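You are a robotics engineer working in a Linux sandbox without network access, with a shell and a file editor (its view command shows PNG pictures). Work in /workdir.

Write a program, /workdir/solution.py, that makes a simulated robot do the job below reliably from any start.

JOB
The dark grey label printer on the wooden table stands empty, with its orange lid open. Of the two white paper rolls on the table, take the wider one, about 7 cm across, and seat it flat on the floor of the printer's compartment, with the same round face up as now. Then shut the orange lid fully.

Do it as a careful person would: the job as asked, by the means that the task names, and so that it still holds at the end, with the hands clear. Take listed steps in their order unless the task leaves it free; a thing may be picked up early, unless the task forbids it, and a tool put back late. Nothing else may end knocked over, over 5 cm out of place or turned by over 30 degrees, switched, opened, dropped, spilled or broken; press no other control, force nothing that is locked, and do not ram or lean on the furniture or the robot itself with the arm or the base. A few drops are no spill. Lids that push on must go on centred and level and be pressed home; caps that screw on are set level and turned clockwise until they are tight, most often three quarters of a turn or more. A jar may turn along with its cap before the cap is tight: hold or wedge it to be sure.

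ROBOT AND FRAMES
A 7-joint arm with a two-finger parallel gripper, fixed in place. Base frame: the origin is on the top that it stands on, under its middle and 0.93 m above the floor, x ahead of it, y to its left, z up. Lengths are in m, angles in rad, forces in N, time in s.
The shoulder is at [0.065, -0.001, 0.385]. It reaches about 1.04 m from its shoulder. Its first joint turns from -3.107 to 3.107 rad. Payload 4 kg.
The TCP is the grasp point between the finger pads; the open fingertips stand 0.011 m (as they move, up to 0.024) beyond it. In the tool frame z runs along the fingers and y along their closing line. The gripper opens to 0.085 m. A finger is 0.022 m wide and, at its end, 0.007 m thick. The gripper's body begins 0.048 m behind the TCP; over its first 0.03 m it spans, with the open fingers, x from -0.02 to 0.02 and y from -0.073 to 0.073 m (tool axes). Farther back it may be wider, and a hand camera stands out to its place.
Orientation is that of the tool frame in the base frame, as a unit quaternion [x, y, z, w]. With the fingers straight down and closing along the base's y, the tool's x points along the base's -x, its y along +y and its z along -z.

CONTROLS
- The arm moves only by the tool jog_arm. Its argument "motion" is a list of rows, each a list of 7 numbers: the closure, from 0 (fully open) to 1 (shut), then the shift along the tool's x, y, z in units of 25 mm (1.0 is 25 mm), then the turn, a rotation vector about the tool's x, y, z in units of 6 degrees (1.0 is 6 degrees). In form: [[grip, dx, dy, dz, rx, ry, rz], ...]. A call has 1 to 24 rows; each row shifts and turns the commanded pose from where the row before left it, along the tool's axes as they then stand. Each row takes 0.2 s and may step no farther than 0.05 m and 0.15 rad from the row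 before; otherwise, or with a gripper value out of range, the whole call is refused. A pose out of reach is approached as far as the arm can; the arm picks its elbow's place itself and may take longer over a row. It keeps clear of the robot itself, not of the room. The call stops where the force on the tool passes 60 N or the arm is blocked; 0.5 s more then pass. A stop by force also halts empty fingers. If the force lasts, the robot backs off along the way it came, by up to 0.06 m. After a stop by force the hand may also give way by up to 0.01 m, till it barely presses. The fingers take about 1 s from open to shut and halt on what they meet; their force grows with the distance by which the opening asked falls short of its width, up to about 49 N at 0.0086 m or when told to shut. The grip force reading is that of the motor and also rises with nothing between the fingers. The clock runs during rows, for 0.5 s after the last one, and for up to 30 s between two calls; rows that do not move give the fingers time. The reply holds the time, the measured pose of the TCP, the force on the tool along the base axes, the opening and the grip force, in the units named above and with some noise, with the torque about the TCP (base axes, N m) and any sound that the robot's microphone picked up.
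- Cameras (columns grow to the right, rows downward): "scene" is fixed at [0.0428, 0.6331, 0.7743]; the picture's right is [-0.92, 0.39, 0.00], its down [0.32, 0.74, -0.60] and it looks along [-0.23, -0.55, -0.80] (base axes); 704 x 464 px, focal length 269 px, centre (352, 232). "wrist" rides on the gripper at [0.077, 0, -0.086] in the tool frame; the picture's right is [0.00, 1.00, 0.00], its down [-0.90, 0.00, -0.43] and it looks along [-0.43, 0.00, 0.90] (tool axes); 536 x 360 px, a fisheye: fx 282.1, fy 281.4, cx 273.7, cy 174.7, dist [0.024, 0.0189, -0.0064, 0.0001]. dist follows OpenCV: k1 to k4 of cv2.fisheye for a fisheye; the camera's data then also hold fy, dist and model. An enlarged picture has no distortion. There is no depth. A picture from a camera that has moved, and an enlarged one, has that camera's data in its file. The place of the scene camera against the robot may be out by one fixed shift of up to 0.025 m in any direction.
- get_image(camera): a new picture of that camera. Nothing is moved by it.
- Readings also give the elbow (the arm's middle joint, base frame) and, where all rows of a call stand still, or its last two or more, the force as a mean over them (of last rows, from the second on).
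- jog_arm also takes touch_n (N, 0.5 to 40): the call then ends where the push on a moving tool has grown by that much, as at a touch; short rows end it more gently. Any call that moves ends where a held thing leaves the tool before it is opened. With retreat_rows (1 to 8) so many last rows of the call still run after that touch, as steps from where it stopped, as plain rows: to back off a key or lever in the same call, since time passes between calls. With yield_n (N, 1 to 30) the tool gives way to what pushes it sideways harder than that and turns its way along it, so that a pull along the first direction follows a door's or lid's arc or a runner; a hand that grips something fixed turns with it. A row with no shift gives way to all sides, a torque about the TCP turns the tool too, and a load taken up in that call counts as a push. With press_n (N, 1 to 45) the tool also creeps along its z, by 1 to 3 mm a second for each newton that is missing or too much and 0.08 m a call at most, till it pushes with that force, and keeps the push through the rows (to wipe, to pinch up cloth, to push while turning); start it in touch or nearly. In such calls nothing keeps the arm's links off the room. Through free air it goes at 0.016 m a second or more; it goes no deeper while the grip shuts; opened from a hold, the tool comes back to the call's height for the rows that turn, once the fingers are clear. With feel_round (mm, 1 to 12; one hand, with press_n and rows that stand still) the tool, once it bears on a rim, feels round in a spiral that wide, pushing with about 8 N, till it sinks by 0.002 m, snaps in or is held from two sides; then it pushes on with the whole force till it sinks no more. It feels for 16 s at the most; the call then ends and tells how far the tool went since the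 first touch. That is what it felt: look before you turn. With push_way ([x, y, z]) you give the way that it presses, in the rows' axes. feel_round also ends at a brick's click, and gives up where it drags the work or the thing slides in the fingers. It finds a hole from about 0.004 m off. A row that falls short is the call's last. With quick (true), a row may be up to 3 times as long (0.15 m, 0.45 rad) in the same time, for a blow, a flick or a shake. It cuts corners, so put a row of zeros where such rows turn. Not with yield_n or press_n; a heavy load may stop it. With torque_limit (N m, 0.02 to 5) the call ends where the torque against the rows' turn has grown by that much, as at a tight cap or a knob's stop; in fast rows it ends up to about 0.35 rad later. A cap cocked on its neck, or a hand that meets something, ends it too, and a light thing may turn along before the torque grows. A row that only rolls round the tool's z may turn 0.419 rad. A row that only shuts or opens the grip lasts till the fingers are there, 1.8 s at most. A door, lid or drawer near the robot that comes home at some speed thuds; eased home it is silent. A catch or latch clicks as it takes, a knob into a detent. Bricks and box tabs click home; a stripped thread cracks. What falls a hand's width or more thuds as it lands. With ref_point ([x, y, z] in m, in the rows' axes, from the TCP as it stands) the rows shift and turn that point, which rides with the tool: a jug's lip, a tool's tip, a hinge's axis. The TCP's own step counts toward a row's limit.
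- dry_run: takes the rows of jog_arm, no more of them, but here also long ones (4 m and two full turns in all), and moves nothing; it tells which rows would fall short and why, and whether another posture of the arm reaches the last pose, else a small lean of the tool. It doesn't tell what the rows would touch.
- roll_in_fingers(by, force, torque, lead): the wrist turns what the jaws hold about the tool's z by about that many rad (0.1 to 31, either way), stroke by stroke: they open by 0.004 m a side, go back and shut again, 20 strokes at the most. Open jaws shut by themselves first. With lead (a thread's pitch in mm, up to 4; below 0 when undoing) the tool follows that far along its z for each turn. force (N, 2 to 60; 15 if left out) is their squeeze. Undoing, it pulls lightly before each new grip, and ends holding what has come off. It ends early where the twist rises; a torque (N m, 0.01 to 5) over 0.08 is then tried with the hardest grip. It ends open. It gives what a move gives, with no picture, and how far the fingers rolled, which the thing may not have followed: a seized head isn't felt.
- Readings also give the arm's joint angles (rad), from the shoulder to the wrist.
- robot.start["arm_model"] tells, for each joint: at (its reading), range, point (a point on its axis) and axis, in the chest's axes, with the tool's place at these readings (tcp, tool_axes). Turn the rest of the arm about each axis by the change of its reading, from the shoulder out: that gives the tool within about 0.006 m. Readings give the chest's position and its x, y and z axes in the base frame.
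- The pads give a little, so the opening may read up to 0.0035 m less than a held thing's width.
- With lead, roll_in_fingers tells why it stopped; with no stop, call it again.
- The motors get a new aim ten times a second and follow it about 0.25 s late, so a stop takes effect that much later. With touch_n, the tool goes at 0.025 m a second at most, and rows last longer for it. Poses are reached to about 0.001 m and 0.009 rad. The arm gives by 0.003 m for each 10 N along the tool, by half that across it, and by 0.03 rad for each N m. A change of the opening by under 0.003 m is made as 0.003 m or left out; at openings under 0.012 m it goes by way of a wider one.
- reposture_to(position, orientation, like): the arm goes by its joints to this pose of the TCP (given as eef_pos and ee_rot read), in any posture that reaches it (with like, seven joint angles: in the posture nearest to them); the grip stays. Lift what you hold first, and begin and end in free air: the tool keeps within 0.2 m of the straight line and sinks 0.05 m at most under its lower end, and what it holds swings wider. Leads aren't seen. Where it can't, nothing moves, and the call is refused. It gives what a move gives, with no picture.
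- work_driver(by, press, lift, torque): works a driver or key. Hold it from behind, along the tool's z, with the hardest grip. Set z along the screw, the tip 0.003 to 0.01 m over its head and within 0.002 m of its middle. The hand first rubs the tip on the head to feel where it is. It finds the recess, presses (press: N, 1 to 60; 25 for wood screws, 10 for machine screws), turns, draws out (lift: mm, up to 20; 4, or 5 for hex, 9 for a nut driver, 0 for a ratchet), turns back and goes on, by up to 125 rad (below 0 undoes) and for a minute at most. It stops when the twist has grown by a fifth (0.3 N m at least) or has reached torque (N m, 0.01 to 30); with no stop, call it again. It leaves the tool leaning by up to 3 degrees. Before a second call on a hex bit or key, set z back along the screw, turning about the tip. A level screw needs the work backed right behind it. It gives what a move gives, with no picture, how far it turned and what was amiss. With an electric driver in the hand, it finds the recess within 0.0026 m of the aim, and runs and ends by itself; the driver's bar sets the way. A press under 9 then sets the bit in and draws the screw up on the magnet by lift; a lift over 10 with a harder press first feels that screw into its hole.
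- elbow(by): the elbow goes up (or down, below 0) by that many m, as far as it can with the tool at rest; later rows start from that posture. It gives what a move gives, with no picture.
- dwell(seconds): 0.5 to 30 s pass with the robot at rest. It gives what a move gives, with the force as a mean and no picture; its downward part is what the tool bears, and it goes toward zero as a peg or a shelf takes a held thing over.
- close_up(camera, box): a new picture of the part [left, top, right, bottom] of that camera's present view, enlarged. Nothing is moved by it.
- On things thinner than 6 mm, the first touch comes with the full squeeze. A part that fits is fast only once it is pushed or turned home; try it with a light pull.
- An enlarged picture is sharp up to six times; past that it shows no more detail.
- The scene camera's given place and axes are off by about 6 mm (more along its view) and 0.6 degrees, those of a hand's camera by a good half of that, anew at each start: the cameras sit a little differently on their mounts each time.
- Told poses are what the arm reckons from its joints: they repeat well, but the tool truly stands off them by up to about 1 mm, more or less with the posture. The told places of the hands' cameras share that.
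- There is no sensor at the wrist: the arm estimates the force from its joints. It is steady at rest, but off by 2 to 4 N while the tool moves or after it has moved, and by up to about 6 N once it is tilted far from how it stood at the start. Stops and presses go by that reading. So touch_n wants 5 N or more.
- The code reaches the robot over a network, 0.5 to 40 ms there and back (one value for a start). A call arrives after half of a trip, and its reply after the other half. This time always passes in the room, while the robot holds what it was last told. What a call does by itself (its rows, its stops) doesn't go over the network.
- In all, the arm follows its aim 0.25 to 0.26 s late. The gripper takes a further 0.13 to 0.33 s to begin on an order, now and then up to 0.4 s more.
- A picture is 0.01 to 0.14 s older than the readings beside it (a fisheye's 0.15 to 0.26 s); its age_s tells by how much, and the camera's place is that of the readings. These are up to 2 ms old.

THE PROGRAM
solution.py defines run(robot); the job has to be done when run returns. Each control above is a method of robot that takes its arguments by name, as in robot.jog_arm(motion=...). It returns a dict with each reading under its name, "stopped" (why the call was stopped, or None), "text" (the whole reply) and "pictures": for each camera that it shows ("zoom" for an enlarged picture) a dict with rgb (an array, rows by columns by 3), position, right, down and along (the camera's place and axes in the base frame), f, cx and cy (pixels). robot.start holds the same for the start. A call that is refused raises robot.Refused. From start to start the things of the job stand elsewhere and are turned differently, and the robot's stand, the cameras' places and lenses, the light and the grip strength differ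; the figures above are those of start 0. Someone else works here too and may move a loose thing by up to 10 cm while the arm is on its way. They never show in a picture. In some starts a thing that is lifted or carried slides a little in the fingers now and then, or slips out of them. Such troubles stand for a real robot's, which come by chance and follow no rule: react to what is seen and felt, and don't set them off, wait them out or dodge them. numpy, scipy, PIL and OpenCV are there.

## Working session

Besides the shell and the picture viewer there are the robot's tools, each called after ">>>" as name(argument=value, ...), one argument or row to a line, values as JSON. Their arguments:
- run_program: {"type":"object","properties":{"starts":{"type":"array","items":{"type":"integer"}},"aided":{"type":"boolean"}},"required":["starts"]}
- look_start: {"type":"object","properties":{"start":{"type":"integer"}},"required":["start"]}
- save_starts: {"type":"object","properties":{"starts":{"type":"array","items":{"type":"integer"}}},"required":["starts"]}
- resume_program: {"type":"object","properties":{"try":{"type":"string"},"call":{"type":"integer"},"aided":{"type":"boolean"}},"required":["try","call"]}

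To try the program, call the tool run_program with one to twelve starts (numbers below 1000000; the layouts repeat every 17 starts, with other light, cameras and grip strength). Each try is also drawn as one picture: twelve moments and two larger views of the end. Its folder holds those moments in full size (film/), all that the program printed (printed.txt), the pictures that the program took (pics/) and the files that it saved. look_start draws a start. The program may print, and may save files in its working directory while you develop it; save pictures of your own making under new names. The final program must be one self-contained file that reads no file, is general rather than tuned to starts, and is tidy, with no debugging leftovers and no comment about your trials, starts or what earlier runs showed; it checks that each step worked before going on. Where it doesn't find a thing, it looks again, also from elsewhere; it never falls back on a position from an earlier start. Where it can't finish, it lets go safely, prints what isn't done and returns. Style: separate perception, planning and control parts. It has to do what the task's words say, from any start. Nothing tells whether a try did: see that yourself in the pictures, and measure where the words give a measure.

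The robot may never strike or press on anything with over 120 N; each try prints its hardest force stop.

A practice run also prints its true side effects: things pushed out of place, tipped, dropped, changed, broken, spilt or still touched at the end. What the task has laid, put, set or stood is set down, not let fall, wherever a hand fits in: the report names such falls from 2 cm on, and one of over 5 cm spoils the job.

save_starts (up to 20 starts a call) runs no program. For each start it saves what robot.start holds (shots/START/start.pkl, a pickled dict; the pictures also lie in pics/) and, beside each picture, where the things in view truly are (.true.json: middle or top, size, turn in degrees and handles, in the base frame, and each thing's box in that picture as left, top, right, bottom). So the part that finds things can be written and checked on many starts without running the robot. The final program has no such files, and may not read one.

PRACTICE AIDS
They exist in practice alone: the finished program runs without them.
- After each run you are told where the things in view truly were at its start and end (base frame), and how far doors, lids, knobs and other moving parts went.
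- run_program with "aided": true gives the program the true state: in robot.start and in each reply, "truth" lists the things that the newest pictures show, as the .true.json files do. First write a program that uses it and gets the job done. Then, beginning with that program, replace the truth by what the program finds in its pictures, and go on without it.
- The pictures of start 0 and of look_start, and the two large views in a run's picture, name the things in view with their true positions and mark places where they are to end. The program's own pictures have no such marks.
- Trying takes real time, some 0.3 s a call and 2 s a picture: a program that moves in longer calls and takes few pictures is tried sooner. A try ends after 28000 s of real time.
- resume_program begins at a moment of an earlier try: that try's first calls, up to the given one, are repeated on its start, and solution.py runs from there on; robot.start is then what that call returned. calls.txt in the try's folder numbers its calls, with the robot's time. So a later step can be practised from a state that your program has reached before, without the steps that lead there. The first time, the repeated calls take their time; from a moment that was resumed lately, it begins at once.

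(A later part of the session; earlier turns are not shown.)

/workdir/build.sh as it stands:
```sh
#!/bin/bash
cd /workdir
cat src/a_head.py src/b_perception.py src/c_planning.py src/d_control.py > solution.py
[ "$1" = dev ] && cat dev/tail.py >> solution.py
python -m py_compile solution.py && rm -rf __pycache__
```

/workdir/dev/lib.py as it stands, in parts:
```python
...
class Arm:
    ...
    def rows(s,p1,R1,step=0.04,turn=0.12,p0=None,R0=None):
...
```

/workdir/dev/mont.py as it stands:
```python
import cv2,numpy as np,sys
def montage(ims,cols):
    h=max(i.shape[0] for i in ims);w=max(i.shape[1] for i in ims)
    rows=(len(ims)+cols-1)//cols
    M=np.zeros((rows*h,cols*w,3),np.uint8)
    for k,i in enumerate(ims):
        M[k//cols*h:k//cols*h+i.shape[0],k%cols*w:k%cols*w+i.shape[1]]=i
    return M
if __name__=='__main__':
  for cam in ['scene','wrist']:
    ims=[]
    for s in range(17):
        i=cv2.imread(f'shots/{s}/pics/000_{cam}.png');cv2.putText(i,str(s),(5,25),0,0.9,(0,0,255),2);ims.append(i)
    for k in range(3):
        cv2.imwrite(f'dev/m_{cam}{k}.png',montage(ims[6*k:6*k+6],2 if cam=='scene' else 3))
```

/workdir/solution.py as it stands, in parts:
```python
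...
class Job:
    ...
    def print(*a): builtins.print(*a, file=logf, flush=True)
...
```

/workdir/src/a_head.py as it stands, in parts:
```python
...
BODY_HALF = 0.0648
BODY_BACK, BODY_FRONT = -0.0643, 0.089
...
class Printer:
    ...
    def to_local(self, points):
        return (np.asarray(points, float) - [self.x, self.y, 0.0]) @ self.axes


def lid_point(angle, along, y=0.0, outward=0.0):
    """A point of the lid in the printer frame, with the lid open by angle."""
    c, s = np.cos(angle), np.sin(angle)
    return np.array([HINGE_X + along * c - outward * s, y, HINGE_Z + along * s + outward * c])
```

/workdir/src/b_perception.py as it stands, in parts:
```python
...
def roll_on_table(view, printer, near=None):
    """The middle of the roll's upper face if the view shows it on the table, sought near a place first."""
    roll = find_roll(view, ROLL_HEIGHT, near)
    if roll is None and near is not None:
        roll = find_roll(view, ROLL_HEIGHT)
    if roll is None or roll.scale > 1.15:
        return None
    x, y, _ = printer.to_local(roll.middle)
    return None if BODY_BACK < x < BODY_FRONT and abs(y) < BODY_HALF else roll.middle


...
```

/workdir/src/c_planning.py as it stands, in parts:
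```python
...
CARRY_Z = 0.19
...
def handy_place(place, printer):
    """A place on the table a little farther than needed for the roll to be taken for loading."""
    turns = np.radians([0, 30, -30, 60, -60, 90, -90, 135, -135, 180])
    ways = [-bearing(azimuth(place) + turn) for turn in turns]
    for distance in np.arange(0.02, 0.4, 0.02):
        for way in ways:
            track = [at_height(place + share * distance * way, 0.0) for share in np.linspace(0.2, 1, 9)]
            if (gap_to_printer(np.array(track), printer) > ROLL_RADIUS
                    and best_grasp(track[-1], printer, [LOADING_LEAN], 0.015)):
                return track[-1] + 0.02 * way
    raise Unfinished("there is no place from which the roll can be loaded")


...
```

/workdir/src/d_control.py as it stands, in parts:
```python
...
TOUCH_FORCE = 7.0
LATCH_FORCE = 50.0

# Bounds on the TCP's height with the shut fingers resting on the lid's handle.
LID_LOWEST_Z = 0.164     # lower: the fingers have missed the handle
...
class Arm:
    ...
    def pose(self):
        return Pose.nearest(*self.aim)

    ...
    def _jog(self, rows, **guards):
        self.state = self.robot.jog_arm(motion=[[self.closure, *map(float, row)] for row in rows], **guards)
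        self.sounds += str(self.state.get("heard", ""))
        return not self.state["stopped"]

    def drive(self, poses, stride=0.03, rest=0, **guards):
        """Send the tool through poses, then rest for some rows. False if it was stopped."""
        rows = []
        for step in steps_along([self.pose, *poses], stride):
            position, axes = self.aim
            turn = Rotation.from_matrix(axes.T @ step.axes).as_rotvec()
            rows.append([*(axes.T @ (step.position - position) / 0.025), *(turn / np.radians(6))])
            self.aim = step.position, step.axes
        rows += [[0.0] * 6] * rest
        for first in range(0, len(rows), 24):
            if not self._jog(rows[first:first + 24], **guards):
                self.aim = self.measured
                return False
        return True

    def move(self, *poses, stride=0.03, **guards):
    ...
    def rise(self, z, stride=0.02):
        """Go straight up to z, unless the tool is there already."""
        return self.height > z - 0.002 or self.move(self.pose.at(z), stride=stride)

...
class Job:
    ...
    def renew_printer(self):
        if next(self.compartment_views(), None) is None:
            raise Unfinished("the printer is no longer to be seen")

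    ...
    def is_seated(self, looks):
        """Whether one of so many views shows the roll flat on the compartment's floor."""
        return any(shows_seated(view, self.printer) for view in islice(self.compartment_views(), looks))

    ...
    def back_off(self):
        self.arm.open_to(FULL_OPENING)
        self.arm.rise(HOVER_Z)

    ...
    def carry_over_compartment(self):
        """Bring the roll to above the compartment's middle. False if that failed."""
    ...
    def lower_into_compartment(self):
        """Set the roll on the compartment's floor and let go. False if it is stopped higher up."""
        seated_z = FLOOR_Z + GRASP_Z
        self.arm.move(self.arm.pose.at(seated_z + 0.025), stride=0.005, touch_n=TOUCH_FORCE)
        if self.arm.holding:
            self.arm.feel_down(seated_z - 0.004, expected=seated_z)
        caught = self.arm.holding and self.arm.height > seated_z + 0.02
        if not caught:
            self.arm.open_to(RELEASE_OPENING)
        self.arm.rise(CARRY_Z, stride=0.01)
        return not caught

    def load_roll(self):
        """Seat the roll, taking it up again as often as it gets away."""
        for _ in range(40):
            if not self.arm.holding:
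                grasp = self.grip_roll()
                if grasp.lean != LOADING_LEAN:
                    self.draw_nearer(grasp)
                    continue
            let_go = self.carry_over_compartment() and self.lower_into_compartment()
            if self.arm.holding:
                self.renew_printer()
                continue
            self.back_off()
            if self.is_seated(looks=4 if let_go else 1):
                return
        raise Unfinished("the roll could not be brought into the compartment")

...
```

>>> run_program(
  starts=[107,414,122,409,10],
  aided=true,
)

```text
start 107: the program ran to its end; ended at 106 s after 65 calls; force stops 0; side effects: none; picture: runs/018_start107/film.png
truly, at the start (base frame, m): label roll middle [0.618, 0.542, 0.026], turned 107.0 degrees; label printer roll well top [0.325, 0.24, 0.05], turned -135.0 degrees; label printer lid middle [0.368, 0.198, 0.182], turned to 79.8 degrees (shut 0.0, open 100.0); label printer print button middle [0.246, 0.263, 0.121], slid to -0.0 (shut 0.0, open 0.003); label printer middle [0.29, 0.276, 0.058], turned -135.0 degrees; label printer plug middle [0.339, 0.057, 0.022], turned -134.0 degrees; glass beaker middle [0.566, 0.127, 0.036], turned -145.0 degrees; label printer cord middle [0.319, 0.141, 0.015]; glass beaker middle [0.495, 0.043, 0.036], turned -125.0 degrees; till roll middle [0.544, 0.304, 0.02], turned -135.0 degrees; mixing beaker middle [0.389, -0.049, 0.048], turned -135.0 degrees; glass beaker middle [0.636, 0.212, 0.03], turned -135.0 degrees; balance tare button middle [0.607, -0.004, 0.038], slid to -0.0 (shut 0.0, open 0.003); balance power switch middle [0.683, 0.073, 0.037], turned to -10.0 degrees (shut -10.0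, open 10.0)
truly, at the end (base frame, m): label printer lid middle [0.327, 0.239, 0.122], turned to -0.0 degrees (shut 0.0, open 100.0); label printer print button middle [0.246, 0.263, 0.121], slid to -0.0 (shut 0.0, open 0.003); label printer middle [0.29, 0.276, 0.058], turned -135.0 degrees; label printer cord middle [0.319, 0.141, 0.015]; label printer plug middle [0.339, 0.057, 0.022], turned -134.0 degrees; till roll middle [0.544, 0.304, 0.02], turned -135.0 degrees; glass beaker middle [0.495, 0.043, 0.036], turned -125.0 degrees; glass beaker middle [0.566, 0.127, 0.036], turned -145.0 degrees; mixing beaker middle [0.389, -0.049, 0.048], turned -135.0 degrees
truly, parts that move: label printer lid turns from 0 (shut) to 100 (open) degrees: 79.8 at the start, 0 to 79.8 on the way, -0 at the end; label printer print button slides from 0 (shut) to 3 (open) mm: -0 at the start, -0 to -0 on the way, -0 at the end; balance tare button slides from 0 (shut) to 3 (open) mm: -0 at the start, -0 to -0 on the way, -0 at the end; balance power switch turns from -10 (shut) to 10 (open) degrees: -10 at the start, -10 to -10 on the way, -10 at the end; stirrer heat dial turns from 0 (shut) to 180 (open) degrees: 0 at the start, 0 to 0 on the way, 0 at the end; refractometer power switch turns from -10 (shut) to 10 (open) degrees: -10 at the start, -10 to -10 on the way, -10 at the end; refractometer read button slides from 0 (shut) to 3 (open) mm: -0 at the start, -0 to -0 on the way, -0 at the end
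Done: the roll is seated and the lid is shut.
MODE-60;cali=(T,[0,-4,9,-7,1,1]);noroll(z0.37,0);loca=[0.617,0.542];grip=([0.617,0.542],95,-60);0.0479;draw=[0.574,0.5];loca=[0.574,0.5];grip=([0.574,0.501],165,12);carr=T;0.0988;lowe=T;is_s=T;0.1742;pres=('click',15.0,0.1689);0.1690;

start 414: the program ran to its end; ended at 96 s after 63 calls; force stops 0; side effects: none; picture: runs/018_start414/film.png
truly, at the start (base frame, m): label roll middle [0.42, 0.529, 0.026], turned -134.0 degrees; label printer roll well top [0.325, 0.24, 0.05], turned -135.0 degrees; label printer lid middle [0.368, 0.198, 0.182], turned to 79.8 degrees (shut 0.0, open 100.0); label printer print button middle [0.246, 0.263, 0.121], slid to -0.0 (shut 0.0, open 0.003)
truly, at the end (base frame, m): label roll middle [0.322, 0.242, 0.076], turned -134.0 degrees; label printer lid middle [0.327, 0.239, 0.122], turned to -0.0 degrees (shut 0.0, open 100.0); label printer print button middle [0.246, 0.263, 0.121], slid to -0.0 (shut 0.0, open 0.003); label printer middle [0.29, 0.276, 0.058], turned -135.0 degrees; label printer cord middle [0.319, 0.141, 0.015]; label printer plug middle [0.339, 0.057, 0.022], turned -134.0 degrees; till roll middle [0.544, 0.304, 0.02], turned -135.0 degrees; glass beaker middle [0.495, 0.043, 0.036], turned -125.0 degrees; glass beaker middle [0.566, 0.127, 0.036], turned -145.0 degrees; mixing beaker middle [0.389, -0.049, 0.048], turned -135.0 degrees
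truly, parts that move: label printer lid turns from 0 (shut) to 100 (open) degrees: 79.8 at the start, -0 to 79.8 on the way, -0 at the end; label printer print button slides from 0 (shut) to 3 (open) mm: -0 at the start, -0 to -0 on the way, -0 at the end; stirrer heat dial turns from 0 (shut) to 180 (open) degrees: 0 at the start, 0 to 0 on the way, 0 at the end; balance power switch turns from -10 (shut) to 10 (open) degrees: -10 at the start, -10 to -10 on the way, -10 at the end; balance tare button slides from 0 (shut) to 3 (open) mm: -0 at the start, -0 to -0 on the way, -0 at the end; refractometer power switch turns from -10 (shut) to 10 (open) degrees: -10 at the start, -10 to -10 on the way, -10 at the end
Done: the roll is seated and the lid is shut.
MODE-50;cali=(T,[3,0,-1,1,7,2]);loca=[0.418,0.526];grip=([0.419,0.528],135,-50);0.0476;draw=[0.397,0.496];loca=[0.396,0.496];grip=([0.396,0.496],135,12);carr=T;0.0992;lowe=T;is_s=T;0.1737;pres=('click',14.2,0.1682);0.1681;

start 122: the program ran to its end; ended at 94 s after 62 calls; force stops 0; side effects: none; picture: runs/018_start122/film.png
truly, at the start (base frame, m): label roll middle [0.418, 0.415, 0.026], turned 147.0 degrees; label printer roll well top [0.29, 0.205, 0.05], turned -135.0 degrees; label printer lid middle [0.332, 0.163, 0.182], turned to 79.8 degrees (shut 0.0, open 100.0); label printer print button middle [0.211, 0.228, 0.121], slid to -0.0 (shut 0.0, open 0.003)
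truly, at the end (base frame, m): label printer lid middle [0.292, 0.203, 0.122], turned to -0.0 degrees (shut 0.0, open 100.0); label printer print button middle [0.211, 0.228, 0.121], slid to -0.0 (shut 0.0, open 0.003); label printer middle [0.255, 0.24, 0.058], turned -135.0 degrees; label printer cord middle [0.284, 0.106, 0.015]; label printer plug middle [0.303, 0.022, 0.022], turned -134.0 degrees; till roll middle [0.509, 0.269, 0.02], turned -135.0 degrees; glass beaker middle [0.46, 0.007, 0.036], turned -125.0 degrees; glass beaker middle [0.53, 0.092, 0.036], turned -145.0 degrees; mixing beaker middle [0.354, -0.085, 0.048], turned -135.0 degrees
truly, parts that move: label printer lid turns from 0 (shut) to 100 (open) degrees: 79.8 at the start, -0 to 79.8 on the way, -0 at the end; label printer print button slides from 0 (shut) to 3 (open) mm: -0 at the start, -0 to -0 on the way, -0 at the end; balance power switch turns from -10 (shut) to 10 (open) degrees: -10 at the start, -10 to -10 on the way, -10 at the end; balance tare button slides from 0 (shut) to 3 (open) mm: -0 at the start, -0 to -0 on the way, -0 at the end; stirrer heat dial turns from 0 (shut) to 180 (open) degrees: 0 at the start, 0 to 0 on the way, 0 at the end; refractometer power switch turns from -10 (shut) to 10 (open) degrees: -10 at the start, -10 to -10 on the way, -10 at the end
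Done: the roll is seated and the lid is shut.
MODE35;cali=(T,[0,1,-3,1,3,2]);loca=[0.418,0.415];grip=([0.418,0.416],135,35);0.0489;draw=[0.392,0.386];loca=[0.393,0.386];grip=([0.393,0.386],135,12);carr=T;0.0988;lowe=T;is_s=T;0.1744;pres=('click',16.8,0.1685);0.1688;

start 409: the program ran to its end; ended at 73 s after 40 calls; force stops 0; side effects: none; picture: runs/018_start409/film.png
truly, at the start (base frame, m): label roll middle [0.471, 0.424, 0.026], turned 82.0 degrees; label printer roll well top [0.29, 0.205, 0.05], turned -135.0 degrees; label printer lid middle [0.332, 0.163, 0.182], turned to 79.8 degrees (shut 0.0, open 100.0); glass beaker middle [0.46, 0.007, 0.036], turned -125.0 degrees; mixing beaker middle [0.354, -0.085, 0.048], turned -135.0 degrees
truly, at the end (base frame, m): label roll middle [0.55, 0.421, 0.026], turned 84.0 degrees; label printer roll well top [0.29, 0.205, 0.05], turned -135.0 degrees; label printer lid middle [0.332, 0.163, 0.182], turned to 79.8 degrees (shut 0.0, open 100.0); blotter stand middle [0.665, 0.325, 0.02], turned -135.0 degrees; till roll middle [0.509, 0.269, 0.02], turned -135.0 degrees; glass beaker middle [0.601, 0.177, 0.03], turned -135.0 degrees; blotter strip middle [0.736, 0.134, 0.071], turned -132.0 degrees; blotter strip middle [0.722, 0.119, 0.071], turned -138.0 degrees; blotter strip middle [0.73, 0.125, 0.067], turned -135.0 degrees; label printer print button middle [0.211, 0.228, 0.121], slid to -0.0 (shut 0.0, open 0.003); glass beaker middle [0.53, 0.092, 0.036], turned -145.0 degrees; label printer middle [0.255, 0.24, 0.058], turned -135.0 degrees; blotter glass middle [0.718, 0.138, 0.038], turned -135.0 degrees
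truly, parts that move: label printer lid turns from 0 (shut) to 100 (open) degrees: 79.8 at the start, 79.8 to 79.8 on the way, 79.8 at the end; balance tare button slides from 0 (shut) to 3 (open) mm: -0 at the start, -0 to -0 on the way, -0 at the end; refractometer power switch turns from -10 (shut) to 10 (open) degrees: -10 at the start, -10 to -10 on the way, -10 at the end; balance power switch turns from -10 (shut) to 10 (open) degrees: -10 at the start, -10 to -10 on the way, -10 at the end; refractometer read button slides from 0 (shut) to 3 (open) mm: -0 at the start, -0 to -0 on the way, -0 at the end; refractometer lid turns from 0 (shut) to 105 (open) degrees: 105 at the start, 105 to 105 on the way, 105 at the end; stirrer heat dial turns from 0 (shut) to 180 (open) degrees: 0 at the start, 0 to 0 on the way, 0 at the end; label printer print button slides from 0 (shut) to 3 (open) mm: -0 at the start, -0 to -0 on the way, -0 at the end
Not done: the roll is not seated and the lid is not shut (forced).
MODEgive;cali=(T,[0,2,-1,-1,-2,-1]);loca=[0.47,0.424];grip=([0.55,0.419],135,12);carr=T;0.0497;

start 10: the program ran to its end; ended at 136 s after 94 calls; force stops 0; side effects: none; picture: runs/018_start10/film.png
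truly, at the start (base frame, m): label roll middle [0.431, 0.448, 0.026], turned -88.0 degrees; label printer roll well top [0.325, 0.24, 0.05], turned -135.0 degrees; label printer lid middle [0.368, 0.198, 0.182], turned to 79.8 degrees (shut 0.0, open 100.0); label printer print button middle [0.246, 0.263, 0.121], slid to -0.0 (shut 0.0, open 0.003); till roll middle [0.544, 0.304, 0.02], turned -135.0 degrees; label printer middle [0.29, 0.276, 0.058], turned -135.0 degrees; glass beaker middle [0.566, 0.127, 0.036], turned -145.0 degrees; glass beaker middle [0.636, 0.212, 0.03], turned -135.0 degrees
truly, at the end (base frame, m): label printer lid middle [0.327, 0.239, 0.122], turned to -0.0 degrees (shut 0.0, open 100.0); label printer print button middle [0.246, 0.263, 0.121], slid to -0.0 (shut 0.0, open 0.003); label printer middle [0.29, 0.276, 0.058], turned -135.0 degrees; label printer cord middle [0.319, 0.141, 0.015]; label printer plug middle [0.339, 0.057, 0.022], turned -134.0 degrees; till roll middle [0.544, 0.304, 0.02], turned -135.0 degrees; glass beaker middle [0.495, 0.043, 0.036], turned -125.0 degrees; glass beaker middle [0.566, 0.127, 0.036], turned -145.0 degrees; mixing beaker middle [0.389, -0.049, 0.048], turned -135.0 degrees
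truly, parts that move: label printer lid turns from 0 (shut) to 100 (open) degrees: 79.8 at the start, -0 to 79.8 on the way, -0 at the end; label printer print button slides from 0 (shut) to 3 (open) mm: -0 at the start, -0 to -0 on the way, -0 at the end; balance tare button slides from 0 (shut) to 3 (open) mm: -0 at the start, -0 to -0 on the way, -0 at the end; refractometer power switch turns from -10 (shut) to 10 (open) degrees: -10 at the start, -10 to -10 on the way, -10 at the end; refractometer read button slides from 0 (shut) to 3 (open) mm: -0 at the start, -0 to -0 on the way, -0 at the end; balance power switch turns from -10 (shut) to 10 (open) degrees: -10 at the start, -10 to -10 on the way, -10 at the end; stirrer heat dial turns from 0 (shut) to 180 (open) degrees: 0 at the start, 0 to 0 on the way, 0 at the end
Done: the roll is seated and the lid is shut.
MODE-40;cali=(T,[0,0,0,0,1,1]);loca=[0.432,0.448];grip=([0.431,0.449],135,-40);0.0481;draw=[0.405,0.418];loca=[0.405,0.418];grip=([0.405,0.418],135,12);SLIP[0.07,-0.18,0.17];carr=F;noroll(z0.38,1);is_s=F;loca=[0.405,0.417];grip=([0.405,0.418],135,12);SLIP[0.07,-0.18,0.15];carr=F;noroll(z0.38,1);is_s=F;loca=[0.406,0.418];grip=([0.405,0.419],135,12);carr=T;0.0985;lowe=T;is_s=T;0.1745;pres=('click',10.0,0.1696);0.1693;
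```

```bash
cd /workdir && python - <<'E'
p='src/d_control.py'; s=open(p).read()
def rep(a,b):
    global s
    assert s.count(a)==1,(a,s.count(a)); s=s.replace(a,b)
rep("LATCH_FORCE = 50.0\n","LATCH_FORCE = 50.0\nLOADING_ATTEMPTS = 40\n")
rep("""            if not self._jog(rows[first:first + 24], **guards):
                self.aim = self.measured
                return False
        return True
""","""            held = self.holding
            self._jog(rows[first:first + 24], **guards)
            if held and not self.holding:
                print("The roll slipped out of the fingers.")
            if self.state["stopped"]:
                self.aim = self.measured
                return False
        return True
""")
rep("""        self.sounds += str(self.state.get("heard", ""))
        return not self.state["stopped"]
""","""        self.sounds += str(self.state.get("heard", ""))
""")
rep('''        """Set the roll on the compartment's floor and let go. False if it is stopped higher up."""''',
    '''        """Set the roll on the compartment's floor and let go; if it is stopped higher up, keep hold."""''')
rep("""        self.arm.rise(CARRY_Z, stride=0.01)
        return not caught
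""","""        self.arm.rise(CARRY_Z, stride=0.01)
""")
rep("for _ in range(40):","for _ in range(LOADING_ATTEMPTS):")
rep("""            let_go = self.carry_over_compartment() and self.lower_into_compartment()
            if self.arm.holding:
                self.renew_printer()
                continue
            self.back_off()
            if self.is_seated(looks=4 if let_go else 1):
                return
""","""            if self.carry_over_compartment():
                self.lower_into_compartment()
            if self.arm.holding:
                self.renew_printer()
                continue
            over_printer = self.printer.lies_under(self.arm.pose.position)
            self.back_off()
            if self.is_seated(looks=4 if over_printer else 1):
                return
""")
open(p,'w').write(s)

p='src/a_head.py'; s=open(p).read()
rep("""        return (np.asarray(points, float) - [self.x, self.y, 0.0]) @ self.axes
""","""        return (np.asarray(points, float) - [self.x, self.y, 0.0]) @ self.axes

    def lies_under(self, point):
        x, y, _ = self.to_local(point)
        return BODY_BACK < x < BODY_FRONT and abs(y) < BODY_HALF
""")
open(p,'w').write(s)

p='src/b_perception.py'; s=open(p).read()
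rep("""    if roll is None or roll.scale > 1.15:
        return None
    x, y, _ = printer.to_local(roll.middle)
    return None if BODY_BACK < x < BODY_FRONT and abs(y) < BODY_HALF else roll.middle
""","""    if roll is None or roll.scale > 1.15 or printer.lies_under(roll.middle):
        return None
    return roll.middle
""")
open(p,'w').write(s)

p='src/c_planning.py'; s=open(p).read()
rep('"""A place on the table a little farther than needed for the roll to be taken for loading."""',
    '"""The nearest place on the table, with a little margin, at which the roll can be gripped for loading."""')
open(p,'w').write(s)
E
./build.sh && python - <<'E'
import ast,re
src=open('/workdir/solution.py').read(); t=ast.parse(src)
names=set()
for n in ast.walk(t):
    if isinstance(n,(ast.FunctionDef,ast.ClassDef)): names.add(n.name)
for n in t.body:
    if isinstance(n,ast.Assign):
        names|={x.id for tt in n.targets for x in ast.walk(tt) if isinstance(x,ast.Name)}
    if isinstance(n,(ast.Import,ast.ImportFrom)): names|={(a.asname or a.name) for a in n.names}
print('unused:',[n for n in names if len(re.findall(r'\b'+n+r'\b',src))<2])
print('lines',src.count('\n'),'longest',max(map(len,src.splitlines())))
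print([l for l in src.splitlines() if re.search(r'open\(|truth|pickle|print\(|start \d|trial|debug',l)])
E
md5sum solution.py
```

```text
unused: ['run']
lines 977 longest 120
['                print("The roll slipped out of the fingers.")', '        print("Done: the roll is seated and the lid is shut.")', '        print(f"Not done: {left} ({reason}).")']
a2b4ba3b831a2f36bf47e86fe0c2c7f4  solution.py
```

>>> run_program(
  starts=[1700,1701,1702,1703,1704,1705,1706,1707,1708,1709,1710,1711],
)

```text
start 1700: the program ran to its end; ended at 90 s after 56 calls; force stops 0; side effects: none; picture: runs/019_start1700/film.png
truly, at the start (base frame, m): label roll middle [0.353, 0.464, 0.026], turned 103.0 degrees; label printer roll well top [0.361, 0.276, 0.05], turned -135.0 degrees; label printer lid middle [0.403, 0.234, 0.182], turned to 79.8 degrees (shut 0.0, open 100.0); glass beaker middle [0.53, 0.078, 0.036], turned -125.0 degrees; mixing beaker middle [0.424, -0.014, 0.048], turned -135.0 degrees; label printer plug middle [0.374, 0.092, 0.022], turned -134.0 degrees; label printer print button middle [0.281, 0.298, 0.121], slid to -0.0 (shut 0.0, open 0.003); glass beaker middle [0.601, 0.163, 0.036], turned -145.0 degrees; balance tare button middle [0.642, 0.031, 0.038], slid to -0.0 (shut 0.0, open 0.003); refractometer power switch middle [0.584, -0.086, 0.041], turned to -10.0 degrees (shut -10.0, open 10.0); label printer cord middle [0.354, 0.176, 0.015]; refractometer read button middle [0.556, -0.114, 0.042], slid to -0.0 (shut 0.0, open 0.003)
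truly, at the end (base frame, m): label roll middle [0.359, 0.278, 0.076], turned 171.0 degrees; label printer lid middle [0.362, 0.274, 0.122], turned to -0.0 degrees (shut 0.0, open 100.0); label printer print button middle [0.281, 0.298, 0.121], slid to -0.0 (shut 0.0, open 0.003); label printer middle [0.325, 0.311, 0.058], turned -135.0 degrees; label printer cord middle [0.354, 0.176, 0.015]; label printer plug middle [0.374, 0.092, 0.022], turned -134.0 degrees; till roll middle [0.58, 0.34, 0.02], turned -135.0 degrees; glass beaker middle [0.53, 0.078, 0.036], turned -125.0 degrees; glass beaker middle [0.601, 0.163, 0.036], turned -145.0 degrees; mixing beaker middle [0.424, -0.014, 0.048], turned -135.0 degrees
truly, parts that move: label printer lid turns from 0 (shut) to 100 (open) degrees: 79.8 at the start, -0 to 79.8 on the way, -0 at the end; label printer print button slides from 0 (shut) to 3 (open) mm: -0 at the start, -0 to -0 on the way, -0 at the end; balance tare button slides from 0 (shut) to 3 (open) mm: -0 at the start, -0 to -0 on the way, -0 at the end; refractometer power switch turns from -10 (shut) to 10 (open) degrees: -10 at the start, -10 to -10 on the way, -10 at the end; refractometer read button slides from 0 (shut) to 3 (open) mm: -0 at the start, -0 to -0 on the way, -0 at the end; balance power switch turns from -10 (shut) to 10 (open) degrees: -10 at the start, -10 to -10 on the way, -10 at the end; stirrer heat dial turns from 0 (shut) to 180 (open) degrees: 0 at the start, 0 to 0 on the way, 0 at the end
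Done: the roll is seated and the lid is shut.

start 1701: the program ran to its end; ended at 94 s after 61 calls; force stops 0; side effects: none; picture: runs/019_start1701/film.png
truly, at the start (base frame, m): label roll middle [0.471, 0.424, 0.026], turned 82.0 degrees; label printer roll well top [0.29, 0.205, 0.05], turned -135.0 degrees; label printer lid middle [0.332, 0.163, 0.182], turned to 79.8 degrees (shut 0.0, open 100.0); label printer print button middle [0.211, 0.228, 0.121], slid to -0.0 (shut 0.0, open 0.003); label printer middle [0.255, 0.24, 0.058], turned -135.0 degrees
truly, at the end (base frame, m): label roll middle [0.288, 0.208, 0.076], turned 79.0 degrees; label printer lid middle [0.292, 0.203, 0.122], turned to -0.0 degrees (shut 0.0, open 100.0); label printer print button middle [0.211, 0.228, 0.121], slid to -0.0 (shut 0.0, open 0.003); label printer middle [0.255, 0.24, 0.058], turned -135.0 degrees; label printer cord middle [0.284, 0.105, 0.015]; label printer plug middle [0.303, 0.022, 0.022], turned -134.0 degrees; till roll middle [0.509, 0.269, 0.02], turned -135.0 degrees; glass beaker middle [0.46, 0.007, 0.036], turned -125.0 degrees; glass beaker middle [0.53, 0.092, 0.036], turned -145.0 degrees; mixing beaker middle [0.354, -0.085, 0.048], turned -135.0 degrees
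truly, parts that move: label printer lid turns from 0 (shut) to 100 (open) degrees: 79.8 at the start, -0 to 79.8 on the way, -0 at the end; label printer print button slides from 0 (shut) to 3 (open) mm: -0 at the start, -0 to -0 on the way, -0 at the end; balance power switch turns from -10 (shut) to 10 (open) degrees: -10 at the start, -10 to -10 on the way, -10 at the end; balance tare button slides from 0 (shut) to 3 (open) mm: -0 at the start, -0 to -0 on the way, -0 at the end; stirrer heat dial turns from 0 (shut) to 180 (open) degrees: 0 at the start, 0 to 0 on the way, 0 at the end; refractometer power switch turns from -10 (shut) to 10 (open) degrees: -10 at the start, -10 to -10 on the way, -10 at the end
The roll slipped out of the fingers.
Done: the roll is seated and the lid is shut.

start 1702: the program ran to its end; ended at 75 s after 47 calls; force stops 0; side effects: none; picture: runs/019_start1702/film.png
truly, at the start (base frame, m): label roll middle [0.441, 0.389, 0.026], turned -151.0 degrees; label printer roll well top [0.325, 0.24, 0.05], turned -135.0 degrees; label printer lid middle [0.368, 0.198, 0.182], turned to 79.8 degrees (shut 0.0, open 100.0); label printer print button middle [0.246, 0.263, 0.121], slid to -0.0 (shut 0.0, open 0.003); label printer middle [0.29, 0.276, 0.058], turned -135.0 degrees
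truly, at the end (base frame, m): label printer lid middle [0.327, 0.239, 0.122], turned to -0.0 degrees (shut 0.0, open 100.0); label printer print button middle [0.246, 0.263, 0.121], slid to -0.0 (shut 0.0, open 0.003); label printer middle [0.29, 0.276, 0.058], turned -135.0 degrees; label printer cord middle [0.319, 0.141, 0.015]; label printer plug middle [0.339, 0.057, 0.022], turned -134.0 degrees; till roll middle [0.544, 0.304, 0.02], turned -135.0 degrees; glass beaker middle [0.495, 0.043, 0.036], turned -125.0 degrees; glass beaker middle [0.566, 0.127, 0.036], turned -145.0 degrees; mixing beaker middle [0.389, -0.049, 0.048], turned -135.0 degrees; spray flacon middle [0.233, -0.064, 0.037], turned -135.0 degrees
truly, parts that move: label printer lid turns from 0 (shut) to 100 (open) degrees: 79.8 at the start, -0 to 79.8 on the way, -0 at the end; label printer print button slides from 0 (shut) to 3 (open) mm: -0 at the start, -0 to -0 on the way, -0 at the end; balance power switch turns from -10 (shut) to 10 (open) degrees: -10 at the start, -10 to -10 on the way, -10 at the end; balance tare button slides from 0 (shut) to 3 (open) mm: -0 at the start, -0 to -0 on the way, -0 at the end; stirrer heat dial turns from 0 (shut) to 180 (open) degrees: 0 at the start, 0 to 0 on the way, 0 at the end; refractometer power switch turns from -10 (shut) to 10 (open) degrees: -10 at the start, -10 to -10 on the way, -10 at the end
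Done: the roll is seated and the lid is shut.

start 1703: the program ran to its end; ended at 77 s after 49 calls; force stops 0; side effects: none; picture: runs/019_start1703/film.png
truly, at the start (base frame, m): label roll middle [0.418, 0.415, 0.026], turned 147.0 degrees; label printer roll well top [0.29, 0.205, 0.05], turned -135.0 degrees; label printer lid middle [0.332, 0.163, 0.182], turned to 79.8 degrees (shut 0.0, open 100.0); label printer print button middle [0.211, 0.228, 0.121], slid to -0.0 (shut 0.0, open 0.003)
truly, at the end (base frame, m): label roll middle [0.289, 0.206, 0.076], turned 147.0 degrees; label printer lid middle [0.292, 0.203, 0.122], turned to -0.0 degrees (shut 0.0, open 100.0); label printer print button middle [0.211, 0.228, 0.121], slid to -0.0 (shut 0.0, open 0.003); label printer middle [0.255, 0.24, 0.058], turned -135.0 degrees; label printer cord middle [0.284, 0.106, 0.015]; label printer plug middle [0.303, 0.022, 0.022], turned -134.0 degrees; till roll middle [0.509, 0.269, 0.02], turned -135.0 degrees; glass beaker middle [0.46, 0.007, 0.036], turned -125.0 degrees; glass beaker middle [0.53, 0.092, 0.036], turned -145.0 degrees; mixing beaker middle [0.354, -0.085, 0.048], turned -135.0 degrees
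truly, parts that move: label printer lid turns from 0 (shut) to 100 (open) degrees: 79.8 at the start, -0 to 79.8 on the way, -0 at the end; label printer print button slides from 0 (shut) to 3 (open) mm: -0 at the start, -0 to -0 on the way, -0 at the end; balance power switch turns from -10 (shut) to 10 (open) degrees: -10 at the start, -10 to -10 on the way, -10 at the end; balance tare button slides from 0 (shut) to 3 (open) mm: -0 at the start, -0 to -0 on the way, -0 at the end; stirrer heat dial turns from 0 (shut) to 180 (open) degrees: 0 at the start, 0 to 0 on the way, 0 at the end; refractometer power switch turns from -10 (shut) to 10 (open) degrees: -10 at the start, -10 to -10 on the way, -10 at the end
Done: the roll is seated and the lid is shut.

start 1704: the program ran to its end; ended at 118 s after 80 calls; force stops 0; side effects: none; picture: runs/019_start1704/film.png
truly, at the start (base frame, m): label roll middle [0.445, 0.378, 0.026], turned 131.0 degrees; label printer roll well top [0.325, 0.24, 0.05], turned -135.0 degrees; label printer lid middle [0.368, 0.198, 0.182], turned to 79.8 degrees (shut 0.0, open 100.0); label printer print button middle [0.246, 0.263, 0.121], slid to -0.0 (shut 0.0, open 0.003)
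truly, at the end (base frame, m): label printer lid middle [0.327, 0.239, 0.122], turned to -0.0 degrees (shut 0.0, open 100.0); label printer print button middle [0.246, 0.263, 0.121], slid to -0.0 (shut 0.0, open 0.003); label printer middle [0.29, 0.276, 0.058], turned -135.0 degrees; label printer cord middle [0.319, 0.141, 0.015]; label printer plug middle [0.339, 0.057, 0.022], turned -134.0 degrees; till roll middle [0.544, 0.304, 0.02], turned -135.0 degrees; glass beaker middle [0.495, 0.043, 0.036], turned -125.0 degrees; glass beaker middle [0.566, 0.127, 0.036], turned -145.0 degrees; mixing beaker middle [0.389, -0.049, 0.048], turned -135.0 degrees
truly, parts that move: label printer lid turns from 0 (shut) to 100 (open) degrees: 79.8 at the start, -0 to 79.8 on the way, -0 at the end; label printer print button slides from 0 (shut) to 3 (open) mm: -0 at the start, -0 to -0 on the way, -0 at the end; balance power switch turns from -10 (shut) to 10 (open) degrees: -10 at the start, -10 to -10 on the way, -10 at the end; balance tare button slides from 0 (shut) to 3 (open) mm: -0 at the start, -0 to -0 on the way, -0 at the end; stirrer heat dial turns from 0 (shut) to 180 (open) degrees: 0 at the start, 0 to 0 on the way, 0 at the end; refractometer power switch turns from -10 (shut) to 10 (open) degrees: -10 at the start, -10 to -10 on the way, -10 at the end
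The roll slipped out of the fingers.
The roll slipped out of the fingers.
Done: the roll is seated and the lid is shut.

start 1705: the program ran to its end; ended at 122 s after 78 calls; force stops 0; side effects: none; picture: runs/019_start1705/film.png
truly, at the start (base frame, m): label roll middle [0.618, 0.542, 0.026], turned 107.0 degrees; label printer roll well top [0.325, 0.24, 0.05], turned -135.0 degrees; label printer lid middle [0.368, 0.198, 0.182], turned to 79.8 degrees (shut 0.0, open 100.0); label printer print button middle [0.246, 0.263, 0.121], slid to -0.0 (shut 0.0, open 0.003); label printer middle [0.29, 0.276, 0.058], turned -135.0 degrees
truly, at the end (base frame, m): label printer lid middle [0.327, 0.239, 0.122], turned to -0.0 degrees (shut 0.0, open 100.0); label printer print button middle [0.246, 0.263, 0.121], slid to -0.0 (shut 0.0, open 0.003); label printer middle [0.29, 0.276, 0.058], turned -135.0 degrees; label printer cord middle [0.319, 0.141, 0.015]; label printer plug middle [0.339, 0.057, 0.022], turned -134.0 degrees; till roll middle [0.544, 0.304, 0.02], turned -135.0 degrees; glass beaker middle [0.495, 0.043, 0.036], turned -125.0 degrees; glass beaker middle [0.566, 0.127, 0.036], turned -145.0 degrees; mixing beaker middle [0.389, -0.049, 0.048], turned -135.0 degrees
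truly, parts that move: label printer lid turns from 0 (shut) to 100 (open) degrees: 79.8 at the start, -0 to 79.8 on the way, -0 at the end; label printer print button slides from 0 (shut) to 3 (open) mm: -0 at the start, -0 to -0 on the way, -0 at the end; balance power switch turns from -10 (shut) to 10 (open) degrees: -10 at the start, -10 to -10 on the way, -10 at the end; balance tare button slides from 0 (shut) to 3 (open) mm: -0 at the start, -0 to -0 on the way, -0 at the end; stirrer heat dial turns from 0 (shut) to 180 (open) degrees: 0 at the start, 0 to 0 on the way, 0 at the end; refractometer power switch turns from -10 (shut) to 10 (open) degrees: -10 at the start, -10 to -10 on the way, -10 at the end; refractometer read button slides from 0 (shut) to 3 (open) mm: -0 at the start, -0 to -0 on the way, -0 at the end
The roll slipped out of the fingers.
Done: the roll is seated and the lid is shut.

start 1706: the program ran to its end; ended at 80 s after 45 calls; force stops 0; side effects: none; picture: runs/019_start1706/film.png
truly, at the start (base frame, m): label roll middle [0.42, 0.529, 0.026], turned -134.0 degrees; label printer lid middle [0.368, 0.198, 0.182], turned to 79.8 degrees (shut 0.0, open 100.0); glass beaker middle [0.495, 0.042, 0.036], turned -125.0 degrees; mixing beaker middle [0.389, -0.049, 0.048], turned -135.0 degrees; label printer plug middle [0.339, 0.057, 0.022], turned -134.0 degrees
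truly, at the end (base frame, m): label printer lid middle [0.327, 0.239, 0.122], turned to -0.0 degrees (shut 0.0, open 100.0); label printer print button middle [0.246, 0.263, 0.121], slid to -0.0 (shut 0.0, open 0.003); label printer middle [0.29, 0.276, 0.058], turned -135.0 degrees; label printer cord middle [0.319, 0.141, 0.015]; label printer plug middle [0.339, 0.057, 0.022], turned -134.0 degrees; till roll middle [0.544, 0.304, 0.02], turned -135.0 degrees; glass beaker middle [0.495, 0.042, 0.036], turned -125.0 degrees; glass beaker middle [0.566, 0.127, 0.036], turned -145.0 degrees; mixing beaker middle [0.389, -0.049, 0.048], turned -135.0 degrees
truly, parts that move: label printer lid turns from 0 (shut) to 100 (open) degrees: 79.8 at the start, -0 to 79.8 on the way, -0 at the end; balance tare button slides from 0 (shut) to 3 (open) mm: -0 at the start, -0 to -0 on the way, -0 at the end; refractometer power switch turns from -10 (shut) to 10 (open) degrees: -10 at the start, -10 to -10 on the way, -10 at the end; refractometer read button slides from 0 (shut) to 3 (open) mm: -0 at the start, -0 to -0 on the way, -0 at the end; label printer print button slides from 0 (shut) to 3 (open) mm: -0 at the start, -0 to -0 on the way, -0 at the end; balance power switch turns from -10 (shut) to 10 (open) degrees: -10 at the start, -10 to -10 on the way, -10 at the end; stirrer heat dial turns from 0 (shut) to 180 (open) degrees: 0 at the start, 0 to 0 on the way, 0 at the end
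Done: the roll is seated and the lid is shut.

start 1707: the program ran to its end; ended at 85 s after 50 calls; force stops 0; side effects: none; picture: runs/019_start1707/film.png
truly, at the start (base frame, m): label roll middle [0.372, 0.386, 0.026], turned -77.0 degrees; label printer roll well top [0.325, 0.24, 0.05], turned -135.0 degrees; label printer lid middle [0.368, 0.198, 0.182], turned to 79.8 degrees (shut 0.0, open 100.0); mixing beaker middle [0.389, -0.049, 0.048], turned -135.0 degrees; glass beaker middle [0.495, 0.043, 0.036], turned -125.0 degrees; label printer plug middle [0.339, 0.057, 0.022], turned -134.0 degrees; balance tare button middle [0.607, -0.004, 0.038], slid to -0.0 (shut 0.0, open 0.003); refractometer power switch middle [0.548, -0.121, 0.041], turned to -10.0 degrees (shut -10.0, open 10.0); refractometer read button middle [0.52, -0.15, 0.042], slid to -0.0 (shut 0.0, open 0.003); glass beaker middle [0.566, 0.127, 0.036], turned -145.0 degrees; label printer cord middle [0.319, 0.141, 0.015]; label printer print button middle [0.246, 0.263, 0.121], slid to -0.0 (shut 0.0, open 0.003); stirrer heat dial middle [0.294, -0.152, 0.038], turned to 0.0 degrees (shut 0.0, open 180.0); balance power switch middle [0.683, 0.073, 0.037], turned to -10.0 degrees (shut -10.0, open 10.0); spray flacon middle [0.233, -0.064, 0.037], turned -135.0 degrees; refractometer middle [0.573, -0.177, 0.023], turned -135.0 degrees
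truly, at the end (base frame, m): label roll middle [0.324, 0.242, 0.076], turned -28.0 degrees; label printer lid middle [0.327, 0.239, 0.122], turned to -0.0 degrees (shut 0.0, open 100.0); label printer print button middle [0.246, 0.263, 0.121], slid to -0.0 (shut 0.0, open 0.003); label printer middle [0.29, 0.276, 0.058], turned -135.0 degrees; label printer cord middle [0.319, 0.141, 0.015]; label printer plug middle [0.339, 0.057, 0.022], turned -134.0 degrees; till roll middle [0.544, 0.304, 0.02], turned -135.0 degrees; glass beaker middle [0.495, 0.043, 0.036], turned -125.0 degrees; glass beaker middle [0.566, 0.127, 0.036], turned -145.0 degrees; mixing beaker middle [0.389, -0.049, 0.048], turned -135.0 degrees; spray flacon middle [0.233, -0.064, 0.037], turned -135.0 degrees
truly, parts that move: label printer lid turns from 0 (shut) to 100 (open) degrees: 79.8 at the start, -0 to 79.8 on the way, -0 at the end; balance tare button slides from 0 (shut) to 3 (open) mm: -0 at the start, -0 to -0 on the way, -0 at the end; refractometer power switch turns from -10 (shut) to 10 (open) degrees: -10 at the start, -10 to -10 on the way, -10 at the end; refractometer read button slides from 0 (shut) to 3 (open) mm: -0 at the start, -0 to -0 on the way, -0 at the end; label printer print button slides from 0 (shut) to 3 (open) mm: -0 at the start, -0 to -0 on the way, -0 at the end; stirrer heat dial turns from 0 (shut) to 180 (open) degrees: 0 at the start, 0 to 0 on the way, 0 at the end; balance power switch turns from -10 (shut) to 10 (open) degrees: -10 at the start, -10 to -10 on the way, -10 at the end
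Done: the roll is seated and the lid is shut.

start 1708: the program ran to its end; ended at 132 s after 87 calls; force stops 0; side effects: none; picture: runs/019_start1708/film.png
truly, at the start (base frame, m): label roll middle [0.552, 0.66, 0.026], turned 168.0 degrees; label printer roll well top [0.361, 0.276, 0.05], turned -135.0 degrees; label printer lid middle [0.403, 0.234, 0.182], turned to 79.8 degrees (shut 0.0, open 100.0); label printer print button middle [0.281, 0.298, 0.121], slid to -0.0 (shut 0.0, open 0.003); label printer middle [0.325, 0.311, 0.058], turned -135.0 degrees; label printer cord middle [0.354, 0.176, 0.015]; label printer plug middle [0.374, 0.092, 0.022], turned -134.0 degrees
truly, at the end (base frame, m): label printer lid middle [0.362, 0.274, 0.122], turned to -0.0 degrees (shut 0.0, open 100.0); label printer print button middle [0.281, 0.298, 0.121], slid to -0.0 (shut 0.0, open 0.003); label printer middle [0.325, 0.311, 0.058], turned -135.0 degrees; label printer cord middle [0.354, 0.176, 0.015]; label printer plug middle [0.374, 0.092, 0.022], turned -134.0 degrees; till roll middle [0.58, 0.34, 0.02], turned -135.0 degrees; glass beaker middle [0.53, 0.078, 0.036], turned -125.0 degrees; glass beaker middle [0.601, 0.163, 0.036], turned -145.0 degrees; mixing beaker middle [0.424, -0.014, 0.048], turned -135.0 degrees
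truly, parts that move: label printer lid turns from 0 (shut) to 100 (open) degrees: 79.8 at the start, -0 to 79.8 on the way, -0 at the end; label printer print button slides from 0 (shut) to 3 (open) mm: -0 at the start, -0 to -0 on the way, -0 at the end; balance tare button slides from 0 (shut) to 3 (open) mm: -0 at the start, -0 to -0 on the way, -0 at the end; balance power switch turns from -10 (shut) to 10 (open) degrees: -10 at the start, -10 to -10 on the way, -10 at the end; stirrer heat dial turns from 0 (shut) to 180 (open) degrees: 0 at the start, 0 to 0 on the way, 0 at the end; refractometer power switch turns from -10 (shut) to 10 (open) degrees: -10 at the start, -10 to -10 on the way, -10 at the end; refractometer read button slides from 0 (shut) to 3 (open) mm: -0 at the start, -0 to -0 on the way, -0 at the end
The roll slipped out of the fingers.
Done: the roll is seated and the lid is shut.

start 1709: the program ran to its end; ended at 94 s after 63 calls; force stops 0; side effects: none; picture: runs/019_start1709/film.png
truly, at the start (base frame, m): label roll middle [0.438, 0.474, 0.026], turned -44.0 degrees; label printer roll well top [0.325, 0.24, 0.05], turned -135.0 degrees; label printer lid middle [0.368, 0.198, 0.182], turned to 79.8 degrees (shut 0.0, open 100.0); label printer print button middle [0.246, 0.263, 0.121], slid to -0.0 (shut 0.0, open 0.003)
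truly, at the end (base frame, m): label roll middle [0.324, 0.243, 0.076], turned -39.0 degrees; label printer lid middle [0.327, 0.239, 0.122], turned to -0.0 degrees (shut 0.0, open 100.0); label printer print button middle [0.246, 0.263, 0.121], slid to -0.0 (shut 0.0, open 0.003); label printer middle [0.29, 0.276, 0.058], turned -135.0 degrees; label printer cord middle [0.319, 0.141, 0.015]; label printer plug middle [0.339, 0.057, 0.022], turned -134.0 degrees; till roll middle [0.544, 0.304, 0.02], turned -135.0 degrees; glass beaker middle [0.495, 0.042, 0.036], turned -125.0 degrees; glass beaker middle [0.566, 0.127, 0.036], turned -145.0 degrees; mixing beaker middle [0.389, -0.049, 0.048], turned -135.0 degrees
truly, parts that move: label printer lid turns from 0 (shut) to 100 (open) degrees: 79.8 at the start, -0 to 79.8 on the way, -0 at the end; label printer print button slides from 0 (shut) to 3 (open) mm: -0 at the start, -0 to -0 on the way, -0 at the end; balance tare button slides from 0 (shut) to 3 (open) mm: -0 at the start, -0 to -0 on the way, -0 at the end; stirrer heat dial turns from 0 (shut) to 180 (open) degrees: 0 at the start, 0 to 0 on the way, 0 at the end; balance power switch turns from -10 (shut) to 10 (open) degrees: -10 at the start, -10 to -10 on the way, -10 at the end; refractometer power switch turns from -10 (shut) to 10 (open) degrees: -10 at the start, -10 to -10 on the way, -10 at the end
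The roll slipped out of the fingers.
Done: the roll is seated and the lid is shut.

start 1710: the program ran to its end; ended at 76 s after 47 calls; force stops 0; side effects: none; picture: runs/019_start1710/film.png
truly, at the start (base frame, m): label roll middle [0.431, 0.448, 0.026], turned -88.0 degrees; label printer roll well top [0.325, 0.24, 0.05], turned -135.0 degrees; label printer lid middle [0.368, 0.198, 0.182], turned to 79.8 degrees (shut 0.0, open 100.0); label printer print button middle [0.246, 0.263, 0.121], slid to -0.0 (shut 0.0, open 0.003); till roll middle [0.544, 0.304, 0.02], turned -135.0 degrees; glass beaker middle [0.566, 0.127, 0.036], turned -145.0 degrees; label printer middle [0.29, 0.276, 0.058], turned -135.0 degrees; glass beaker middle [0.636, 0.212, 0.03], turned -135.0 degrees; glass beaker middle [0.495, 0.043, 0.036], turned -125.0 degrees; label printer cord middle [0.319, 0.141, 0.015]; blotter strip middle [0.757, 0.155, 0.071], turned -138.0 degrees; label printer plug middle [0.339, 0.057, 0.022], turned -134.0 degrees; blotter strip middle [0.772, 0.169, 0.071], turned -132.0 degrees; blotter strip middle [0.766, 0.161, 0.067], turned -135.0 degrees; balance power switch middle [0.683, 0.073, 0.037], turned to -10.0 degrees (shut -10.0, open 10.0)
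truly, at the end (base frame, m): label roll middle [0.322, 0.242, 0.076], turned -89.0 degrees; label printer lid middle [0.327, 0.239, 0.122], turned to -0.0 degrees (shut 0.0, open 100.0); label printer print button middle [0.246, 0.263, 0.121], slid to -0.0 (shut 0.0, open 0.003); label printer middle [0.29, 0.276, 0.058], turned -135.0 degrees; label printer cord middle [0.319, 0.141, 0.015]; label printer plug middle [0.339, 0.057, 0.022], turned -134.0 degrees; till roll middle [0.544, 0.304, 0.02], turned -135.0 degrees; glass beaker middle [0.495, 0.043, 0.036], turned -125.0 degrees; glass beaker middle [0.566, 0.127, 0.036], turned -145.0 degrees; mixing beaker middle [0.389, -0.049, 0.048], turned -135.0 degrees; spray flacon middle [0.233, -0.064, 0.037], turned -135.0 degrees
truly, parts that move: label printer lid turns from 0 (shut) to 100 (open) degrees: 79.8 at the start, -0 to 79.8 on the way, -0 at the end; label printer print button slides from 0 (shut) to 3 (open) mm: -0 at the start, -0 to -0 on the way, -0 at the end; balance power switch turns from -10 (shut) to 10 (open) degrees: -10 at the start, -10 to -10 on the way, -10 at the end; balance tare button slides from 0 (shut) to 3 (open) mm: -0 at the start, -0 to -0 on the way, -0 at the end; stirrer heat dial turns from 0 (shut) to 180 (open) degrees: 0 at the start, 0 to 0 on the way, 0 at the end; refractometer power switch turns from -10 (shut) to 10 (open) degrees: -10 at the start, -10 to -10 on the way, -10 at the end
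Done: the roll is seated and the lid is shut.

start 1711: the program ran to its end; ended at 80 s after 49 calls; force stops 0; side effects: none; picture: runs/019_start1711/film.png
truly, at the start (base frame, m): label roll middle [0.534, 0.424, 0.026], turned -172.0 degrees; label printer lid middle [0.368, 0.198, 0.182], turned to 79.8 degrees (shut 0.0, open 100.0); glass beaker middle [0.495, 0.043, 0.036], turned -125.0 degrees; label printer print button middle [0.246, 0.263, 0.121], slid to -0.0 (shut 0.0, open 0.003); glass beaker middle [0.566, 0.127, 0.036], turned -145.0 degrees; label printer plug middle [0.339, 0.057, 0.022], turned -134.0 degrees; mixing beaker middle [0.389, -0.049, 0.048], turned -135.0 degrees; balance tare button middle [0.607, -0.004, 0.038], slid to -0.0 (shut 0.0, open 0.003); label printer cord middle [0.319, 0.141, 0.015]; label printer middle [0.29, 0.276, 0.058], turned -135.0 degrees; refractometer power switch middle [0.548, -0.121, 0.041], turned to -10.0 degrees (shut -10.0, open 10.0); balance power switch middle [0.683, 0.073, 0.037], turned to -10.0 degrees (shut -10.0, open 10.0); refractometer read button middle [0.52, -0.15, 0.042], slid to -0.0 (shut 0.0, open 0.003); glass beaker middle [0.636, 0.212, 0.03], turned -135.0 degrees
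truly, at the end (base frame, m): label printer lid middle [0.327, 0.239, 0.122], turned to -0.0 degrees (shut 0.0, open 100.0); label printer print button middle [0.246, 0.263, 0.121], slid to -0.0 (shut 0.0, open 0.003); label printer middle [0.29, 0.276, 0.058], turned -135.0 degrees; label printer cord middle [0.319, 0.141, 0.015]; label printer plug middle [0.339, 0.057, 0.022], turned -134.0 degrees; till roll middle [0.544, 0.304, 0.02], turned -135.0 degrees; glass beaker middle [0.495, 0.043, 0.036], turned -125.0 degrees; glass beaker middle [0.566, 0.127, 0.036], turned -145.0 degrees; mixing beaker middle [0.389, -0.049, 0.048], turned -135.0 degrees
truly, parts that move: label printer lid turns from 0 (shut) to 100 (open) degrees: 79.8 at the start, -0 to 79.8 on the way, -0 at the end; label printer print button slides from 0 (shut) to 3 (open) mm: -0 at the start, -0 to -0 on the way, -0 at the end; balance tare button slides from 0 (shut) to 3 (open) mm: -0 at the start, -0 to -0 on the way, -0 at the end; refractometer power switch turns from -10 (shut) to 10 (open) degrees: -10 at the start, -10 to -10 on the way, -10 at the end; balance power switch turns from -10 (shut) to 10 (open) degrees: -10 at the start, -10 to -10 on the way, -10 at the end; refractometer read button slides from 0 (shut) to 3 (open) mm: -0 at the start, -0 to -0 on the way, -0 at the end; stirrer heat dial turns from 0 (shut) to 180 (open) degrees: 0 at the start, 0 to 0 on the way, 0 at the end
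Done: the roll is seated and the lid is shut.
```

```bash
cd /workdir && md5sum solution.py runs/019_start1700/solution.py runs/019_start1711/solution.py && grep -c slipped runs/019_*/printed.txt | tr '\n' ' ' && python - <<'E'
import cv2,sys,glob
sys.path.insert(0,'dev')
from mont import montage
ims=[]
for s in range(1700,1712):
    f=sorted(glob.glob(f'runs/019_start{s}/pics/*_wrist.png'))[-1]
    i=cv2.imread(f)[:300,110:440].copy(); cv2.putText(i,str(s),(5,25),0,0.8,(0,0,255),2); ims.append(i)
cv2.imwrite('dev/a.png',montage(ims,4))
E
```

```text
a2b4ba3b831a2f36bf47e86fe0c2c7f4  solution.py
a2b4ba3b831a2f36bf47e86fe0c2c7f4  runs/019_start1700/solution.py
a2b4ba3b831a2f36bf47e86fe0c2c7f4  runs/019_start1711/solution.py
runs/019_start1700/printed.txt:0 runs/019_start1701/printed.txt:1 runs/019_start1702/printed.txt:0 runs/019_start1703/printed.txt:0 runs/019_start1704/printed.txt:2 runs/019_start1705/printed.txt:1 runs/019_start1706/printed.txt:0 runs/019_start1707/printed.txt:0 runs/019_start1708/printed.txt:1 runs/019_start1709/printed.txt:1 runs/019_start1710/printed.txt:0 runs/019_start1711/printed.txt:0 
```

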